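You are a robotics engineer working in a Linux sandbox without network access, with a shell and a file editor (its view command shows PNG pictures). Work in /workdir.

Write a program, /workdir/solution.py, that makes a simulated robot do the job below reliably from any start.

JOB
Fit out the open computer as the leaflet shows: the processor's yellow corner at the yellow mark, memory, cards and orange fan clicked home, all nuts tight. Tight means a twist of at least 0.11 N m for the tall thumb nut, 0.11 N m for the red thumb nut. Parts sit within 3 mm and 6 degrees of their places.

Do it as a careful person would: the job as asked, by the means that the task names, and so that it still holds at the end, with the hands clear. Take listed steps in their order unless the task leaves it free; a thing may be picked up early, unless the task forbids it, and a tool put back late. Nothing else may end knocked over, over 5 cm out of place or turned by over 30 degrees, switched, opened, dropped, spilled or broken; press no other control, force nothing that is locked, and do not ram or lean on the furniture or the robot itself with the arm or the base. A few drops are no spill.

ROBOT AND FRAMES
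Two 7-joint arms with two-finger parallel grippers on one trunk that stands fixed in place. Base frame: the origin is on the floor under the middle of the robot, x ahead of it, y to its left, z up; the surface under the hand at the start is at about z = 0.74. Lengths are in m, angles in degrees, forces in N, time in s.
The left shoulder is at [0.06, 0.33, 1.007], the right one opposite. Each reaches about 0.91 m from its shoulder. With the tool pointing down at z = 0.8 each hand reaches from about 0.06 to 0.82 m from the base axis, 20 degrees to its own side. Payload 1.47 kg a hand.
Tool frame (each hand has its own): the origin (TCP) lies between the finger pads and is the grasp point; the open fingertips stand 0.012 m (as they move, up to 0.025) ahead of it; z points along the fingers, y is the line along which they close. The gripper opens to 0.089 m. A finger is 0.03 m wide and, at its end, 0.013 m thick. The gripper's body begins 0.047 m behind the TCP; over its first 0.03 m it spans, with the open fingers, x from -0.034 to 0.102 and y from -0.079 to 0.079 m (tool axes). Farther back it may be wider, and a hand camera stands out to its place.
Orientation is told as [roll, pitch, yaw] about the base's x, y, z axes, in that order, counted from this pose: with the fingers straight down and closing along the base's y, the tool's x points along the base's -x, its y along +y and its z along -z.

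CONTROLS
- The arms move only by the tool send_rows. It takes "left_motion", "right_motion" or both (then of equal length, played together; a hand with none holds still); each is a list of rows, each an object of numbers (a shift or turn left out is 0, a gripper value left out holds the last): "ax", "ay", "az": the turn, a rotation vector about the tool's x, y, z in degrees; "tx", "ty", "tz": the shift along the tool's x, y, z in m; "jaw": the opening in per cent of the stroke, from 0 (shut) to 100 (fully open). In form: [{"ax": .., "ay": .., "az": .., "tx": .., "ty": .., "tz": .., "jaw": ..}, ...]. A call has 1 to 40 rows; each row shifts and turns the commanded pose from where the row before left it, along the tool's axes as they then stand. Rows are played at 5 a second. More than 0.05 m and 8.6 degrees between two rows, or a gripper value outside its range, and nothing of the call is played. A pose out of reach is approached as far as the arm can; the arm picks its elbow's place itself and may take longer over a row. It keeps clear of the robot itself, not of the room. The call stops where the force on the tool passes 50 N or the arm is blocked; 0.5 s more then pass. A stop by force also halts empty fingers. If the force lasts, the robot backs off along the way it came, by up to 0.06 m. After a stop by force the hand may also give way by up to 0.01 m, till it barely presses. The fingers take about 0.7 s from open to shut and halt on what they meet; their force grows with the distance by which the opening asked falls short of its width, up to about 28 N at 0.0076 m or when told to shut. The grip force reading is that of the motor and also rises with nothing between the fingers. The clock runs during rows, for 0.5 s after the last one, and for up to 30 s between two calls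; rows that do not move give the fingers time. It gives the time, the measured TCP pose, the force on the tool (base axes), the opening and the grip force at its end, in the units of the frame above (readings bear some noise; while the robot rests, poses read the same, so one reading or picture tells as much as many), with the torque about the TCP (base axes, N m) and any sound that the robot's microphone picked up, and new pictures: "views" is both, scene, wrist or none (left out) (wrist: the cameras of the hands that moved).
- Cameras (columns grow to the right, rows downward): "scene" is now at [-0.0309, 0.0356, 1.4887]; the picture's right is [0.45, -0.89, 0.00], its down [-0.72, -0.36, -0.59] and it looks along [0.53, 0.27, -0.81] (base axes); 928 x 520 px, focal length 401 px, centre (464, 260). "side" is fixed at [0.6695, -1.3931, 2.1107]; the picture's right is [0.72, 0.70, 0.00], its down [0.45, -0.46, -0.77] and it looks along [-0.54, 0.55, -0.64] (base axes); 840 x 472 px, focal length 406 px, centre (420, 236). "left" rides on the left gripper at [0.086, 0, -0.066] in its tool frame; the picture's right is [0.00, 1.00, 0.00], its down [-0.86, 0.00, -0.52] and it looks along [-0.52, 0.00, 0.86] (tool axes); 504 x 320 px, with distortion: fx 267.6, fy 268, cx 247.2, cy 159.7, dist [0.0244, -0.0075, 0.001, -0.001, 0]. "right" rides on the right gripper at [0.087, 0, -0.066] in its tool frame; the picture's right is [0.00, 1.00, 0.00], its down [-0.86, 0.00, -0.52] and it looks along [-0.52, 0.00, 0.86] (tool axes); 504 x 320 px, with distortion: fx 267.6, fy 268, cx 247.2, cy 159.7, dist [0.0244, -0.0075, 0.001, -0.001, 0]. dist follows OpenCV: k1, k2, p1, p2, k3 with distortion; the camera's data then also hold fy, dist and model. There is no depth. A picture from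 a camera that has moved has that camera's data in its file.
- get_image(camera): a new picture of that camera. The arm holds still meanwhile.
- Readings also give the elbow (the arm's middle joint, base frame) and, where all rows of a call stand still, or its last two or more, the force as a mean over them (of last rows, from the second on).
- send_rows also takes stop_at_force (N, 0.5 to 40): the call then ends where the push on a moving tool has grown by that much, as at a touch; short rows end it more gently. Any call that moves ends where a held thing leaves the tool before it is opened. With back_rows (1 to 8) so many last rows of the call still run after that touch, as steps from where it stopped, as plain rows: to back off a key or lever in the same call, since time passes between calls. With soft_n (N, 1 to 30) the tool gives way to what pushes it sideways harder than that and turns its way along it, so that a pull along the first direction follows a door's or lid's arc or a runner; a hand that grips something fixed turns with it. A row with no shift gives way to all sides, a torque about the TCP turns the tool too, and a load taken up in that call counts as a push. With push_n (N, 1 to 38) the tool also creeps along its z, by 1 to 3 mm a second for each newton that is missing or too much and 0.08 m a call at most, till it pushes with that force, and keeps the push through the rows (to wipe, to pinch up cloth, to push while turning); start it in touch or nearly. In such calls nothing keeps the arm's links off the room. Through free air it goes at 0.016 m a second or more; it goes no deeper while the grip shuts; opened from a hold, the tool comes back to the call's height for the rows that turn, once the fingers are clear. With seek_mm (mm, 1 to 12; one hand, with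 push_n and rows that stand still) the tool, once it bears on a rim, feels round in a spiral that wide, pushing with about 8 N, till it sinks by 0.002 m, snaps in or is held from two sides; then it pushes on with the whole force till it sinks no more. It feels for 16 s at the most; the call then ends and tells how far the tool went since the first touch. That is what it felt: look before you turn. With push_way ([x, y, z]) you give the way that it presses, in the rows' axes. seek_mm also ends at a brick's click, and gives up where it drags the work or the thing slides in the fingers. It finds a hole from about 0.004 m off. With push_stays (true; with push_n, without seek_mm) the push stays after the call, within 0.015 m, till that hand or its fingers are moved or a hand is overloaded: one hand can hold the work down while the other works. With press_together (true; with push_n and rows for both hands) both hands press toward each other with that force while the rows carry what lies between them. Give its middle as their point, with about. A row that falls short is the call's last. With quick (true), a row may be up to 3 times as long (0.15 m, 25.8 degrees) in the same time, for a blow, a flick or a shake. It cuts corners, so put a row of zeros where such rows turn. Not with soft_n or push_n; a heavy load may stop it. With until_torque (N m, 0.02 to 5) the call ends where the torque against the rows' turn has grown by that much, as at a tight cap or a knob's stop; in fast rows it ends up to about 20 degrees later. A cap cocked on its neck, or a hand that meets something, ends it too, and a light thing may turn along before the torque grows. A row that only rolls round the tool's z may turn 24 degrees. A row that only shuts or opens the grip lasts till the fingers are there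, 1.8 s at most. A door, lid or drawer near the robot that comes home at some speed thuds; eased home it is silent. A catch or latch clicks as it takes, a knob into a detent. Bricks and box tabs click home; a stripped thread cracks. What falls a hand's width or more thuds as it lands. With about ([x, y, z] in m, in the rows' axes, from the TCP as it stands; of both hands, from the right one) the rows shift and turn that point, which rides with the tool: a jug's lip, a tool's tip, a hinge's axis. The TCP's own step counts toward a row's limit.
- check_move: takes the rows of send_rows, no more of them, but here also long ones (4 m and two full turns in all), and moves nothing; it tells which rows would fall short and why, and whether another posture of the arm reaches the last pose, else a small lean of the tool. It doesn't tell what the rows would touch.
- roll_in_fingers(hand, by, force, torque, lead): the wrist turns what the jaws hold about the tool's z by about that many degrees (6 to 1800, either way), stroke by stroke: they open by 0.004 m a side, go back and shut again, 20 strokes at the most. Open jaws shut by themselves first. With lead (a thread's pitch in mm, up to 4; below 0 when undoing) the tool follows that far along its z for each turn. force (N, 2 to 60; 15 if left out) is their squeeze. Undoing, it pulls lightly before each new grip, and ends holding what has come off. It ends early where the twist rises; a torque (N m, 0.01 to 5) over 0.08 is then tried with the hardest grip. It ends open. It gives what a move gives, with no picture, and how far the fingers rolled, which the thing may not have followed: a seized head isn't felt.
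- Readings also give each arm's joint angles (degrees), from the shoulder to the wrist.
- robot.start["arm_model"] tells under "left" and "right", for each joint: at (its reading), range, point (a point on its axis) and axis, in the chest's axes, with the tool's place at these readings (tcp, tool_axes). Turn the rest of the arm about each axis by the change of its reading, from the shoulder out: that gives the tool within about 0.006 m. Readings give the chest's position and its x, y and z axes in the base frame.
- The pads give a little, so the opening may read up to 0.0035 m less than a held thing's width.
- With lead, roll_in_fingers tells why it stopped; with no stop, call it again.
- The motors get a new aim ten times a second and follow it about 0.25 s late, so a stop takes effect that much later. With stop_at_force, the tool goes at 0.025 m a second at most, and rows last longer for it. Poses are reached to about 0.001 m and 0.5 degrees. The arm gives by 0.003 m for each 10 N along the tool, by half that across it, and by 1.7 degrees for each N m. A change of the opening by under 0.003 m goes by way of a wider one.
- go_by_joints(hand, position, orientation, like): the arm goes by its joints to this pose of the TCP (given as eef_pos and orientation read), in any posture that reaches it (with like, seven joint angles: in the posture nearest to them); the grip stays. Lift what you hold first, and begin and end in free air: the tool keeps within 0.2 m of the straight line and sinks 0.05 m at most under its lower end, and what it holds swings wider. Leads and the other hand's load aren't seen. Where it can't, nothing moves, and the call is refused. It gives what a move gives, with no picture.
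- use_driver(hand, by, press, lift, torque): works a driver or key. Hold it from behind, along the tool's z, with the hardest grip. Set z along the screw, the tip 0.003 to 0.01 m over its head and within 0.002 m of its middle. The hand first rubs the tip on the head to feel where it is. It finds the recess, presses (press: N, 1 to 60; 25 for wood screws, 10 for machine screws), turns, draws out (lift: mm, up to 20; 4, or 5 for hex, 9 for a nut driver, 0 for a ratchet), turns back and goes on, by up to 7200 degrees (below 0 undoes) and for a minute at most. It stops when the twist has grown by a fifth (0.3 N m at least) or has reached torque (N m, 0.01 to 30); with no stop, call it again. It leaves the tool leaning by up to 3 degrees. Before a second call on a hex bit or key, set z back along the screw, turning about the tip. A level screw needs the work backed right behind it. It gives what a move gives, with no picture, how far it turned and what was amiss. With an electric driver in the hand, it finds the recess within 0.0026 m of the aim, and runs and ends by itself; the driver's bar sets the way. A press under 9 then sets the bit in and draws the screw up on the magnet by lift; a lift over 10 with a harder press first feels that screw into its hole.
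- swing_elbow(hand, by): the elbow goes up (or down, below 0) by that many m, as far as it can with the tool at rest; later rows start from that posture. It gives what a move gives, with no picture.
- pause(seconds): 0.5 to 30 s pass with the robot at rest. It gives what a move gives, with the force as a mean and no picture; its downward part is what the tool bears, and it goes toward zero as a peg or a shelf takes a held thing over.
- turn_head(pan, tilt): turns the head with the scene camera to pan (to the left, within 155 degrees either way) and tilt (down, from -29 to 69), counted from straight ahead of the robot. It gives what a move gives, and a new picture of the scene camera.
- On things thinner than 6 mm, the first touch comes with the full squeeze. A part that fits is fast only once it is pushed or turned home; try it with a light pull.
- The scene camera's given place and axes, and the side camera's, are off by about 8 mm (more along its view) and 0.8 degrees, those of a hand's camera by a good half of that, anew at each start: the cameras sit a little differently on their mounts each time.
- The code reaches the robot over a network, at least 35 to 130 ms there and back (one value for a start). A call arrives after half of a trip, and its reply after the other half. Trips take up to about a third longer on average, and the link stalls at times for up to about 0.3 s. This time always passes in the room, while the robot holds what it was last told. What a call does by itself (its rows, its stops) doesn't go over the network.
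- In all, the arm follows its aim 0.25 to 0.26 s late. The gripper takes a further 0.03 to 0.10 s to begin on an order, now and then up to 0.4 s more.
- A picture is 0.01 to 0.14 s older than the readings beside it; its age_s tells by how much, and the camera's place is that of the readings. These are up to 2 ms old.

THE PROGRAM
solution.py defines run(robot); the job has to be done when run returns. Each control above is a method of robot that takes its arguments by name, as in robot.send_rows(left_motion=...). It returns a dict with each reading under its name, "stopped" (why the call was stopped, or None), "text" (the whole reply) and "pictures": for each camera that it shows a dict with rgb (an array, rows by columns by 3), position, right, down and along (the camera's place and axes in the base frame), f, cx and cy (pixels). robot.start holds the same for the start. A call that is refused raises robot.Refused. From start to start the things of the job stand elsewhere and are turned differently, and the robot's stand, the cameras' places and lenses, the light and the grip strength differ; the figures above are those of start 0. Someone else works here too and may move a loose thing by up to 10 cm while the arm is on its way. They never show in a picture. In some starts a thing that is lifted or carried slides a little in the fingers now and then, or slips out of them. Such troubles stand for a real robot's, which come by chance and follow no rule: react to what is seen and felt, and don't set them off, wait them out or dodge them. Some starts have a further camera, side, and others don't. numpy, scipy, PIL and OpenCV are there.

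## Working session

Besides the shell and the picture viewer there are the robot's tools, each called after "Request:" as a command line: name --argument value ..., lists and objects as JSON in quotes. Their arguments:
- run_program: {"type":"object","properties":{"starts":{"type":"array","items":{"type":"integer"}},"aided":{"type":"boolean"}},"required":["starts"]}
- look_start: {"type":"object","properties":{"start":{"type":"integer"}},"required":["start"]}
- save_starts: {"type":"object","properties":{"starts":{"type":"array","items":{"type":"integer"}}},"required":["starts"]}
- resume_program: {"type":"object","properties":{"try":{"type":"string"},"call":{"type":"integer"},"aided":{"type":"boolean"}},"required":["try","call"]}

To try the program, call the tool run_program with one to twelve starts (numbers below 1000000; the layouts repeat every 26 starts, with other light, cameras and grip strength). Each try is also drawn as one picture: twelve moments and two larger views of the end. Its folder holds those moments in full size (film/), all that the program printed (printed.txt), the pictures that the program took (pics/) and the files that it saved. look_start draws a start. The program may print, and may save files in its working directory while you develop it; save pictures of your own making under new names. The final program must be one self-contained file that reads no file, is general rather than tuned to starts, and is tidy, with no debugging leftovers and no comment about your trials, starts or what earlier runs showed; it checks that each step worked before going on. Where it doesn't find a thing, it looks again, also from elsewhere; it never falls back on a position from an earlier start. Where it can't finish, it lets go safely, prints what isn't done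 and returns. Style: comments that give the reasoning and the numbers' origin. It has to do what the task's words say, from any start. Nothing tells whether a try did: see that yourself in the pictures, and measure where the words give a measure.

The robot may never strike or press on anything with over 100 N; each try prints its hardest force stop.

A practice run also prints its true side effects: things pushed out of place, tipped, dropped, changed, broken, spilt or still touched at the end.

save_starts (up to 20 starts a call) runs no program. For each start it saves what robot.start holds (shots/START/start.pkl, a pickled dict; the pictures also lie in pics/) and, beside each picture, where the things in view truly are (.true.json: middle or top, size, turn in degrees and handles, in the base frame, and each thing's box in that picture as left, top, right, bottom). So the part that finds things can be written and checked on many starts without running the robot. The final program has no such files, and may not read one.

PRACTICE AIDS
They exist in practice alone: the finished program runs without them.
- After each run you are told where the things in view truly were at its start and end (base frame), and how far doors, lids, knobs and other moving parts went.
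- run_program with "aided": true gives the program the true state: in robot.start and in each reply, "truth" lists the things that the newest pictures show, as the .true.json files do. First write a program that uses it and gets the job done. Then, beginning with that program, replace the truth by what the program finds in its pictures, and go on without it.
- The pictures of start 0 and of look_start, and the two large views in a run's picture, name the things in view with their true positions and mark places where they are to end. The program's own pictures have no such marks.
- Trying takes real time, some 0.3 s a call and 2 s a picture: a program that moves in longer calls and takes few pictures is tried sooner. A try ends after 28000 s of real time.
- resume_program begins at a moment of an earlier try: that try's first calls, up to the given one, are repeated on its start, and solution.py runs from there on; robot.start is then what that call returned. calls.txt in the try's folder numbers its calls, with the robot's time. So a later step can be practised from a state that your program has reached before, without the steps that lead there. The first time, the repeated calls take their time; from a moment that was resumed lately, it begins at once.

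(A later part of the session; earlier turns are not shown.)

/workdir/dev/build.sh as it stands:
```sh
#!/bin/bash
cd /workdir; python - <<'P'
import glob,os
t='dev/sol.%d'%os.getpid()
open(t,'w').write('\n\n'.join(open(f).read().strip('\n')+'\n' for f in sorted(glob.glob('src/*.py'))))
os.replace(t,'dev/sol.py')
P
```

View /workdir/tmp/a.png

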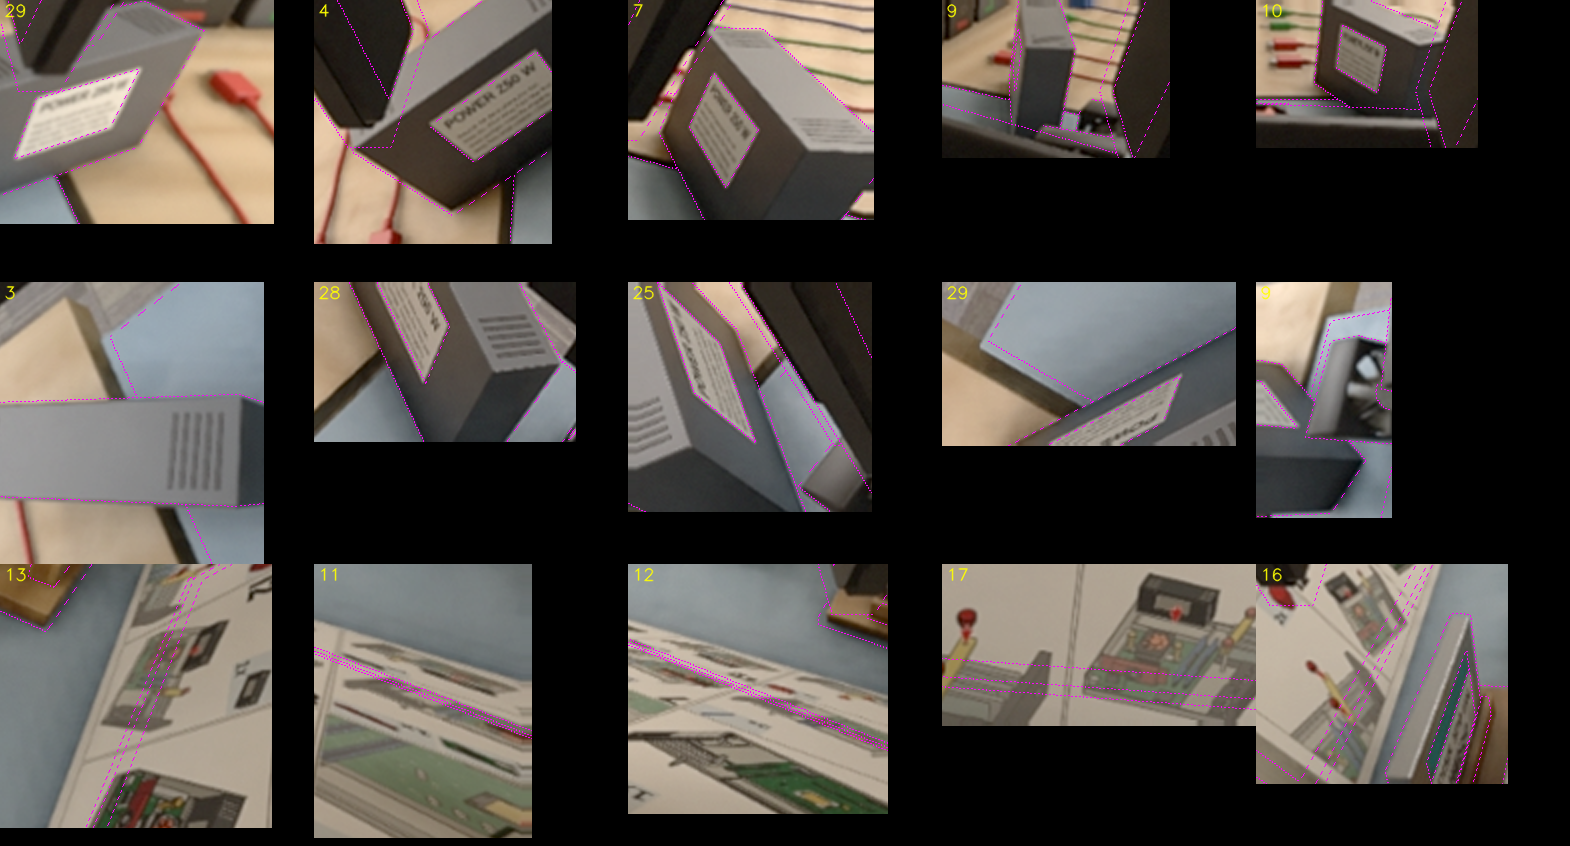

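```bash
cd /workdir && wc -l src/* && cat dev/mk.sh && cat dev/mode_steps.py && ls runs | tail -20
```

```text
    22 src/00_head.py
   182 src/10_geometry.py
   188 src/20_models.py
    86 src/25_colours.py
    95 src/30_views.py
   117 src/35_fit.py
   249 src/40_search.py
   194 src/50_arms.py
    91 src/55_parts.py
   123 src/60_bench.py
   236 src/62_eyes.py
   176 src/70_plan.py
   404 src/80_work.py
  2163 total
#!/bin/bash
# dev/mk.sh 'steps expression in st' [extra mode file]: solution.py = program + hooks + mode
cd /workdir; dev/build.sh; (cat dev/sol.py dev/hooks.py dev/mode_steps.py; echo "WANTED = lambda st: $1"; [ -n "$2" ] && cat $2) > solution.py; python -m py_compile solution.py
MISHAPS = 5
def dev_run(robot):
    w = Worker(robot); w.eyes.survey()
    _G.short.append('lost:' + ','.join(t.model.name[:4] for t in w.bench.things if t.T is None))
    for k in DEV_STEPS(_ST):
        try: w.do(k)
        except Mishap as m:
            print('FAIL ' + str(m)); w.stand_clear()
            if k < 4: DEV_SKIP.update(range(5))
            if k == 14: DEV_SKIP.update((15, 16))
    w.stand_clear()
DEV_SKIP = set()
def DEV_STEPS(st):
    for k in WANTED(st):
        if k not in DEV_SKIP: yield k
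016_start5
016_start7
017_start9
018_start0
018_start9
019_start295
019_start297
019_start299
020_start312
020_start313
020_start314
020_start316
020_start317
020_start318
020_start319
020_start322
020_start324
020_start325
020_start327
020_start328
```

```bash
cd /workdir && cat src/00* src/10* src/25* src/30*
```

```text
"""Fit out the open computer as its leaflet shows.

Every thing on the table has a model made of a few coloured solids.  The hand
cameras are calibrated on the case, the models are fitted to their pictures, and
the same models keep the grippers clear of everything.  Each part is then taken
home in a loop of look, plan, act and check, so a part that was moved, has slid
or has fallen is simply found and planned for again.

Lengths are in mm and poses are 4 x 4 matrices; only class Hand speaks to the
robot, in its metres.
"""
import itertools

import cv2
import numpy as np
from scipy.spatial import ConvexHull
from scipy.spatial.transform import Rotation

cv2.setNumThreads(1)
TABLE = 740.0  # height of the table top, from the task
X, Y, Z = np.eye(3)
RANDOM = np.random.default_rng(0)
# ------------------------------------------------------------------ geometry

def pose(position=(0, 0, 0), turn=(0, 0, 0)):
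    """Pose(s) from position(s) and rotation vector(s) in degrees."""
    position, turn = np.broadcast_arrays(np.asarray(position, float), np.asarray(turn, float))
    T = np.zeros(position.shape[:-1] + (4, 4))
    rotation = Rotation.from_rotvec(turn.reshape(-1, 3).copy(), degrees=True)
    T[..., :3, :3] = rotation.as_matrix().reshape(turn.shape[:-1] + (3, 3))
    T[..., :3, 3] = position
    T[..., 3, 3] = 1
    return T


def spin(axis, degrees):
    return pose(turn=np.multiply.outer(degrees, axis))


def frame(z, y, position=(0, 0, 0)):
    """The pose whose z and y axes are the given perpendicular unit vectors."""
    T = pose(position)
    T[:3, :3] = np.column_stack([np.cross(y, z), y, z])
    return T


def inverse(T):
    out = T.copy()
    out[..., :3, :3] = np.swapaxes(T[..., :3, :3], -1, -2)
    out[..., :3, 3] = -np.einsum('...ji,...j->...i', T[..., :3, :3], T[..., :3, 3])
    return out


def apply(T, points):
    """Points (n, 3) carried by one pose or by each of a stack of poses."""
    return points @ np.swapaxes(T[..., :3, :3], -1, -2) + T[..., None, :3, 3]


def shifted(T, by):
    out = T.copy()
    out[..., :3, 3] += by
    return out


def nudged(T, step):
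    """Pose(s) shifted by step[:3] and turned in place by step[3:], in base axes."""
    out = pose(turn=step[..., 3:]) @ T
    out[..., :3, 3] = T[..., :3, 3] + step[..., :3]
    return out


def turn_of(T):
    """Rotation vector(s) of pose(s), in degrees."""
    flat = Rotation.from_matrix(T[..., :3, :3].reshape(-1, 3, 3)).as_rotvec(degrees=True)
    return flat.reshape(T.shape[:-2] + (3,))


def difference(T, start):
    """The step by which nudged() takes `start` to T."""
    return np.append((T - start)[:3, 3], turn_of(T @ inverse(start)))


def norm(v):
    return np.sqrt(np.einsum('...i,...i', v, v))


def unit(v):
    return v / (norm(v)[..., None] + 1e-12)


def angle(a, b):
    """Angle between unit vectors, in degrees."""
    return np.degrees(np.arccos(np.clip(np.sum(a * b, -1), -1, 1)))


BOX, ROD, WEDGE = range(3)


class Solids:
    """Boxes, rods (round about their z) and wedges (the half of a box at its -x -y corner)."""

    def __init__(self, T, half, kind, paint):
        self.T, self.half, self.kind, self.paint = T, half, kind, paint

    @staticmethod
    def join(many):
        return Solids(*(np.concatenate([getattr(s, name) for s in many])
                        for name in ('T', 'half', 'kind', 'paint')))

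    def __getitem__(self, which):
        return Solids(self.T[which], self.half[which], self.kind[which], self.paint[which])

    def __len__(self):
        return len(self.half)

    def at(self, T):
        return Solids(T @ self.T, self.half, self.kind, self.paint)

    def corners(self):
        signs = np.array(list(itertools.product((-1, 1), repeat=3)))
        return apply(self.T, signs * self.half[:, None])

    def contain(self, points):
        """Whether each point lies inside any of the solids."""
        p = apply(inverse(self.T), points) / self.half[:, None]
        kind = self.kind[:, None]
        return ((np.abs(p).max(-1) < 1) & ((kind != ROD) | (norm(p[..., :2]) < 1))
                & ((kind != WEDGE) | (p[..., 0] + p[..., 1] < 0))).any(0)


def cast(rays, solids):
    """Depth and index (-1 for none) of the first solid on each ray (x, y, 1) from the origin."""
    depth, index = np.full(len(rays), 1e6), np.full(len(rays), -1)
    if not len(rays):
        return depth, index
    # Only rays within the bounds of a solid's projected corners are tested against it.
    corners = solids.corners()
    ahead = corners[..., 2] > 1
    flat = corners[..., :2] / np.maximum(corners[..., 2:], 1)
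    low, high = flat.min(1).astype(np.float32), flat.max(1).astype(np.float32)
    x, y = rays[:, 0].astype(np.float32), rays[:, 1].astype(np.float32)
    near = np.flatnonzero(ahead.any(1) & (low[:, 0] < x.max()) & (high[:, 0] > x.min())
                          & (low[:, 1] < y.max()) & (high[:, 1] > y.min()))
    low, high = low[near], high[near]
    s, r = np.nonzero((x > low[:, :1]) & (x < high[:, :1]) & (y > low[:, 1:]) & (y < high[:, 1:]))
    s = near[s]
    # In a solid's own frame, scaled to the unit cube, a ray is o + t d.
    back = (inverse(solids.T)[:, :3] / solids.half[:, :, None]).transpose(1, 2, 0)
    o = back[:, 3][:, s]
    d = back[:, 0][:, s] * x[r] + back[:, 1][:, s] * y[r] + back[:, 2][:, s] + 1e-12
    middle, reach = -o / d, 1 / np.abs(d)
    enter, leave = (middle - reach).max(0), (middle + reach).min(0)
    k = np.flatnonzero(solids.kind[s] == ROD)
    a = d[0, k] ** 2 + d[1, k] ** 2
    b = -(o[0, k] * d[0, k] + o[1, k] * d[1, k]) / a
    root = np.sqrt(np.maximum(b * b - (o[0, k] ** 2 + o[1, k] ** 2 - 1) / a, 0))
    enter[k], leave[k] = np.maximum(enter[k], b - root), np.minimum(leave[k], b + root)
    k = np.flatnonzero(solids.kind[s] == WEDGE)
    slope = d[0, k] + d[1, k]
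    cut = -(o[0, k] + o[1, k]) / slope
    enter[k] = np.where(slope < 0, np.maximum(enter[k], cut), enter[k])
    leave[k] = np.where(slope > 0, np.minimum(leave[k], cut), leave[k])
    k = np.flatnonzero((enter < leave) & (enter > 0))
    np.minimum.at(depth, r[k], enter[k])
    k = k[enter[k] == depth[r[k]]]
    index[r[k]] = s[k]
    return depth, index


def clearance(moving, poses, fixed, sweep=(0, 0, 0), enough=30.0):
    """For each pose, the gap between `moving` put there and `fixed` (below 0: overlap).

    All solids count as boxes, and `moving` is smeared along its `sweep` vector (base axes).
    The gap is the widest along the 15 separating axes, and is told up to `enough`.
    """
    poses = poses.reshape(-1, 4, 4)
    out = np.full(len(poses), float(enough))
    sweep = np.broadcast_to(np.asarray(sweep, float) / 2, (len(poses), 3))
    T = poses[:, None] @ moving.T
    centre = T[..., :3, 3] + sweep[:, None]
    extent = np.einsum('pmij,mj->pmi', np.abs(T[..., :3, :3]), moving.half) + np.abs(sweep[:, None])
    other = np.einsum('fij,fj->fi', np.abs(fixed.T[:, :3, :3]), fixed.half) + enough
    near = np.ones(centre.shape[:2] + (len(fixed),), bool)
    for i in range(3):
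        near &= np.abs(centre[..., i, None] - fixed.T[:, i, 3]) < extent[..., i, None] + other[:, i]
    pairs = np.argwhere(near)
    for first in range(0, len(pairs), 20000):  # in pieces, to bound the memory
        p, m, f = pairs[first:first + 20000].T
        into = np.swapaxes(fixed.T[f, :3, :3], 1, 2)
        R = (into @ T[p, m, :3, :3]).transpose(1, 2, 0)
        c = np.einsum('nij,nj->in', into, centre[p, m] - fixed.T[f, :3, 3])
        s = np.einsum('nij,nj->in', into, sweep[p])
        a, b, A = fixed.half[f].T, moving.half[m].T, np.abs(R)
        gap = np.maximum((np.abs(c) - np.abs(s) - a - (A * b).sum(1)).max(0),
                         (np.abs((R * c[:, None]).sum(0)) - np.abs((R * s[:, None]).sum(0))
                          - b - (A * a[:, None]).sum(0)).max(0))
        for i, j in itertools.product(range(3), repeat=2):
            u, v, x, y = (i + 1) % 3, (i + 2) % 3, (j + 1) % 3, (j + 2) % 3
            wide = (np.abs(c[v] * R[u, j] - c[u] * R[v, j]) - np.abs(s[v] * R[u, j] - s[u] * R[v, j])
                    - a[u] * A[v, j] - a[v] * A[u, j] - b[x] * A[i, y] - b[y] * A[i, x])
            length = np.hypot(R[u, j], R[v, j])
            gap = np.maximum(gap, np.where(length > 0.05, wide / np.maximum(length, 0.05), -1e6))
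        np.minimum.at(out, p, gap)
    return out
# -------------------------------------------------------------------- colours
PALETTE = [
    (CLOTH, 0.90, (-0.18, 0.11, 4.84), (0.02, 0.02, 0.24)),
    (CLOTH, 0.10, (-0.18, 0.05, 4.00), (0.04, 0.05, 0.45)),
    (CLOTH + SIDE, 1.00, (-0.18, 0.11, 4.83), (0.02, 0.02, 0.23)),
    (GREEN, 0.41, (-0.70, -0.47, 4.11), (0.12, 0.08, 0.28)),
    (GREEN, 0.35, (-0.98, -0.70, 4.15), (0.08, 0.08, 0.21)),
    (GREEN, 0.24, (-0.38, -0.26, 4.41), (0.17, 0.11, 0.29)),
    (GREEN + SIDE, 0.74, (-0.49, -0.57, 3.59), (0.26, 0.23, 0.33)),
    (GREEN + SIDE, 0.26, (-0.08, -0.08, 4.57), (0.07, 0.06, 0.27)),
    (BLUE, 0.49, (-0.69, 0.59, 4.48), (0.13, 0.04, 0.25)),
    (BLUE, 0.28, (-0.45, 0.49, 4.58), (0.11, 0.08, 0.31)),
    (BLUE, 0.23, (-0.68, 0.84, 3.67), (0.18, 0.14, 0.30)),
    (BLUE + SIDE, 0.61, (0.04, 0.24, 3.24), (0.17, 0.22, 0.46)),
    (BLUE + SIDE, 0.39, (-0.53, 0.66, 3.74), (0.28, 0.17, 0.43)),
    (RED, 1.00, (1.21, -0.21, 4.29), (0.15, 0.06, 0.19)),
    (RED + SIDE, 1.00, (1.25, -0.23, 3.78), (0.26, 0.16, 0.36)),
    (YELLOW, 0.69, (0.13, -1.51, 4.88), (0.02, 0.26, 0.17)),
    (YELLOW, 0.31, (0.10, -0.82, 5.03), (0.04, 0.20, 0.18)),
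    (YELLOW + SIDE, 0.52, (0.21, -0.93, 3.57), (0.12, 0.45, 0.37)),
    (YELLOW + SIDE, 0.48, (0.13, -1.30, 4.69), (0.04, 0.40, 0.34)),
    (ORANGE, 0.43, (0.96, -0.67, 4.31), (0.14, 0.16, 0.32)),
    (ORANGE, 0.39, (0.68, -0.35, 4.84), (0.07, 0.12, 0.23)),
    (ORANGE, 0.19, (1.32, -0.18, 3.28), (0.39, 0.19, 0.36)),
    (ORANGE + SIDE, 0.44, (0.94, -0.68, 4.35), (0.13, 0.15, 0.30)),
    (ORANGE + SIDE, 0.38, (0.68, -0.35, 4.83), (0.07, 0.11, 0.22)),
    (ORANGE + SIDE, 0.18, (1.28, -0.23, 3.31), (0.37, 0.22, 0.37)),
    (WOOD, 0.47, (0.22, -0.44, 4.66), (0.03, 0.07, 0.19)),
    (WOOD, 0.30, (0.28, -0.61, 4.33), (0.04, 0.08, 0.24)),
    (WOOD, 0.23, (0.44, -0.56, 3.60), (0.08, 0.16, 0.34)),
    (WOOD + SIDE, 0.51, (0.44, -0.52, 3.41), (0.11, 0.21, 0.40)),
    (WOOD + SIDE, 0.36, (0.23, -0.48, 4.29), (0.05, 0.11, 0.31)),
    (WOOD + SIDE, 0.13, (0.02, -0.08, 4.28), (0.08, 0.11, 0.31)),
    (BLACK, 0.54, (0.05, -0.08, 3.75), (0.05, 0.05, 0.37)),
    (BLACK, 0.46, (-0.01, 0.00, 4.38), (0.04, 0.04, 0.27)),
    (BLACK + SIDE, 1.00, (-0.01, -0.03, 3.10), (0.09, 0.09, 0.51)),
    (DARK, 0.81, (-0.03, 0.02, 4.55), (0.03, 0.03, 0.30)),
    (DARK, 0.19, (0.00, -0.06, 3.93), (0.05, 0.05, 0.27)),
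    (DARK + SIDE, 0.72, (-0.10, 0.04, 3.61), (0.06, 0.05, 0.47)),
    (DARK + SIDE, 0.28, (0.10, -0.17, 3.81), (0.07, 0.10, 0.45)),
    (METAL, 0.72, (-0.02, -0.05, 4.85), (0.03, 0.04, 0.32)),
    (METAL, 0.28, (0.05, -0.19, 3.75), (0.05, 0.08, 0.45)),
    (METAL + SIDE, 0.45, (-0.06, -0.02, 4.45), (0.06, 0.08, 0.32)),
    (METAL + SIDE, 0.30, (-0.03, -0.19, 4.05), (0.08, 0.10, 0.35)),
    (METAL + SIDE, 0.25, (0.24, -0.32, 3.85), (0.25, 0.16, 0.29)),
    (WHITE, 0.80, (-0.01, -0.06, 5.07), (0.03, 0.03, 0.21)),
    (WHITE, 0.20, (0.03, -0.17, 4.33), (0.04, 0.07, 0.33)),
    (WHITE + SIDE, 0.80, (0.00, -0.05, 4.78), (0.03, 0.04, 0.34)),
    (WHITE + SIDE, 0.20, (0.05, -0.13, 4.08), (0.08, 0.11, 0.36)),
    (TEAL, 0.73, (-1.16, -0.01, 3.99), (0.17, 0.03, 0.20)),
    (TEAL, 0.27, (-0.47, -0.07, 4.09), (0.27, 0.05, 0.30)),
    (TEAL + SIDE, 0.73, (-1.15, -0.01, 4.00), (0.17, 0.03, 0.20)),
    (TEAL + SIDE, 0.27, (-0.47, -0.07, 4.09), (0.27, 0.05, 0.30)),
    (GOLD, 0.48, (0.19, -1.26, 4.57), (0.03, 0.14, 0.17)),
    (GOLD, 0.30, (0.25, -1.64, 4.50), (0.03, 0.14, 0.18)),
    (GOLD, 0.22, (0.01, -0.66, 4.54), (0.14, 0.13, 0.38)),
    (GOLD + SIDE, 0.72, (0.16, -1.21, 3.99), (0.09, 0.24, 0.23)),
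    (GOLD + SIDE, 0.28, (0.01, -0.52, 4.20), (0.06, 0.25, 0.23)),
]
CLOTH_COLOUR = np.array([100, 122, 138.0])  # pictures are balanced so that the table has this colour


def features(rgb):
    """Log red over green, log blue over green and log brightness; the 10 tames the grain of the dark."""
    c = np.log(rgb + 10.0)
    return np.stack([c[..., 0] - c[..., 1], c[..., 2] - c[..., 1], np.log(rgb.mean(-1) + 10.0)], -1)


def likelihoods():
    """For each of 64 ** 3 colours and each shade: log of how much likelier it is there than anywhere."""
    levels = np.arange(64, dtype=np.float32) * 4 + 1.5
    f = features(np.stack(np.meshgrid(levels, levels, levels, indexing='ij'), -1).reshape(-1, 3))
    density = np.full((SHADES, len(f)), 1e-4, np.float32)
    for shade, share, mean, spread in PALETTE:
        density[shade] += share / np.prod(spread) * (1 + norm((f - mean) / spread) ** 2 / 8) ** -5.5
    density[:CLOTH] = density[CLOTH:PRINT].mean(0)
    density[PRINT:] = density[GREEN:PRINT].max(0) / 1.5  # the leaflet and the room have every colour
    return np.log(0.98 * density / density[ANY] + 0.02).T.astype(np.float16, order='C')


LIKE = likelihoods()


def colour_codes(rgb):
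    c = np.clip(rgb, 0, 255).astype(np.int32) >> 2
    return c[..., 0] << 12 | c[..., 1] << 6 | c[..., 2]
# --------------------------------------------------------------------- seeing

class Thing:
    """A model and where it is: in the base frame or, while a hand holds it, in that tool's."""

    def __init__(self, model, T=None):
        self.model, self.T, self.hand = model, T, None
        self.seat = None  # its pose in the case's frame, once it is built in
        self.last = None  # where it was before it was lost
        self.sure = False  # whether its pose is good enough to grip it by
        self.fast = False  # whether it has clicked home or has caught its thread
        self.views = []  # the close views by which it was last measured
        self.failed = []  # hands and grips that came to nothing

    def lose(self):
        self.last, self.T, self.seat, self.sure, self.views = self.T, None, None, False, []

    def place(self, tools):
        return self.T if self.hand is None else tools[self.hand] @ self.T


def solids_of(things):
    """The solids of those things that lie in a known place."""
    return Solids.join([t.model.solids.at(t.T) for t in things if t.T is not None and t.hand is None])


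class View:
    """One picture of a hand camera, freed of distortion, with both tools as they then stood."""

    def __init__(self, picture, hand, tools, grippers, mount):
        self.hand, self.tools, self.grippers, self.mount = hand, tools, grippers, mount
        self.focal = np.array([picture['f'], picture['fy']])
        self.centre = np.array([picture['cx'], picture['cy']])
        K = np.diag([*self.focal, 1.0])
        K[:2, 2] = self.centre
        self.size = np.array(picture['rgb'].shape[1::-1])
        maps = cv2.initUndistortRectifyMap(K, np.array(picture['dist']), None, K, tuple(self.size), cv2.CV_32FC1)
        self.rgb = cv2.remap(np.ascontiguousarray(picture['rgb']), *maps, cv2.INTER_CUBIC,
                             borderMode=cv2.BORDER_REPLICATE)
        self.gain = np.ones(3)
        self.shift = np.zeros(3)  # what fits have added to the tool's position as it was read

    @property
    def camera(self):
        return self.tools[self.hand] @ self.mount

    def project(self, points):
        """Pixels of points given in the camera's frame."""
        return points[..., :2] / np.maximum(points[..., 2:], 1) * self.focal + self.centre

    def inside(self, pixels, border=0):
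        room = np.minimum(pixels, self.size - 1 - pixels) - border
        return np.minimum(room[..., 0], room[..., 1]) >= 0

    def may_show(self, middle, radius):
        """Whether a ball in the camera's frame reaches into the picture."""
        slack = radius * self.focal[0] / np.maximum(middle[..., 2:], 1)
        return (middle[..., 2] > 20) & self.inside(self.project(middle), -slack)

    def scene(self, things):
        """The solids of the things and grippers in the camera's frame, and whose each one is."""
        many = [t.model.solids.at(t.place(self.tools)) for t in things] + [self.grippers]
        return Solids.join(many).at(inverse(self.camera)), np.repeat(range(len(many)), list(map(len, many)))

    def rays(self, pixels):
        return np.column_stack([(pixels - self.centre) / self.focal, np.ones(len(pixels))])

    def render(self, pixels, solids):
        """Depth, index and shade of the solid at each pixel."""
        rays, back = self.rays(pixels), inverse(solids.T)
        depth, hit = cast(rays, solids)
        p = (np.einsum('nij,nj->ni', back[hit, :3, :3], rays * depth[:, None]) + back[hit, :3, 3]) / solids.half[hit]
        normal = p * ((np.abs(p) > 0.999) | ((solids.kind[hit] == ROD) & (np.abs(p[:, 2]) < 0.999))[:, None] * (X + Y > 0))
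        up = np.einsum('ni,ni->n', normal, (back[:, :3, :3] @ self.camera[2, :3])[hit])
        return depth, hit, np.where(hit < 0, ANY, solids.paint[hit] + (up < 0.55))

    def grid(self, step):
        """Every step-th pixel: its place and its colour as the camera gave it."""
        pixels = np.stack(np.meshgrid(*(np.arange(0, n, step) for n in self.size)), -1)
        return pixels.reshape(-1, 2), self.rgb[::step, ::step].reshape(-1, 3).astype(float)


def balance(views):
    """Gains that give the table its standard colour: it is the commonest blue-grey ahead of the robot."""
    found = [CLOTH_COLOUR[None]]
    for view in views:
        pixels, colours = view.grid(4)
        rays = view.rays(pixels) @ view.camera[:3, :3].T
        spots = view.camera[:3, 3] + rays * (TABLE - view.camera[2, 3]) / np.minimum(rays[:, 2:], -1e-3)
        f = features(colours)
        found.append(colours[(np.abs(spots[:, :2] - (600, 330)) < (200, 430)).all(1)
                             & (np.abs(f - (-0.18, 0.08, 4.7)) < (0.15, 0.14, 0.9)).all(1)])
    found = np.vstack(found)
    tint = features(found)[:, :2]
    return CLOTH_COLOUR / np.median(found[norm(tint - np.median(tint, 0)) < 0.04], 0)
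```

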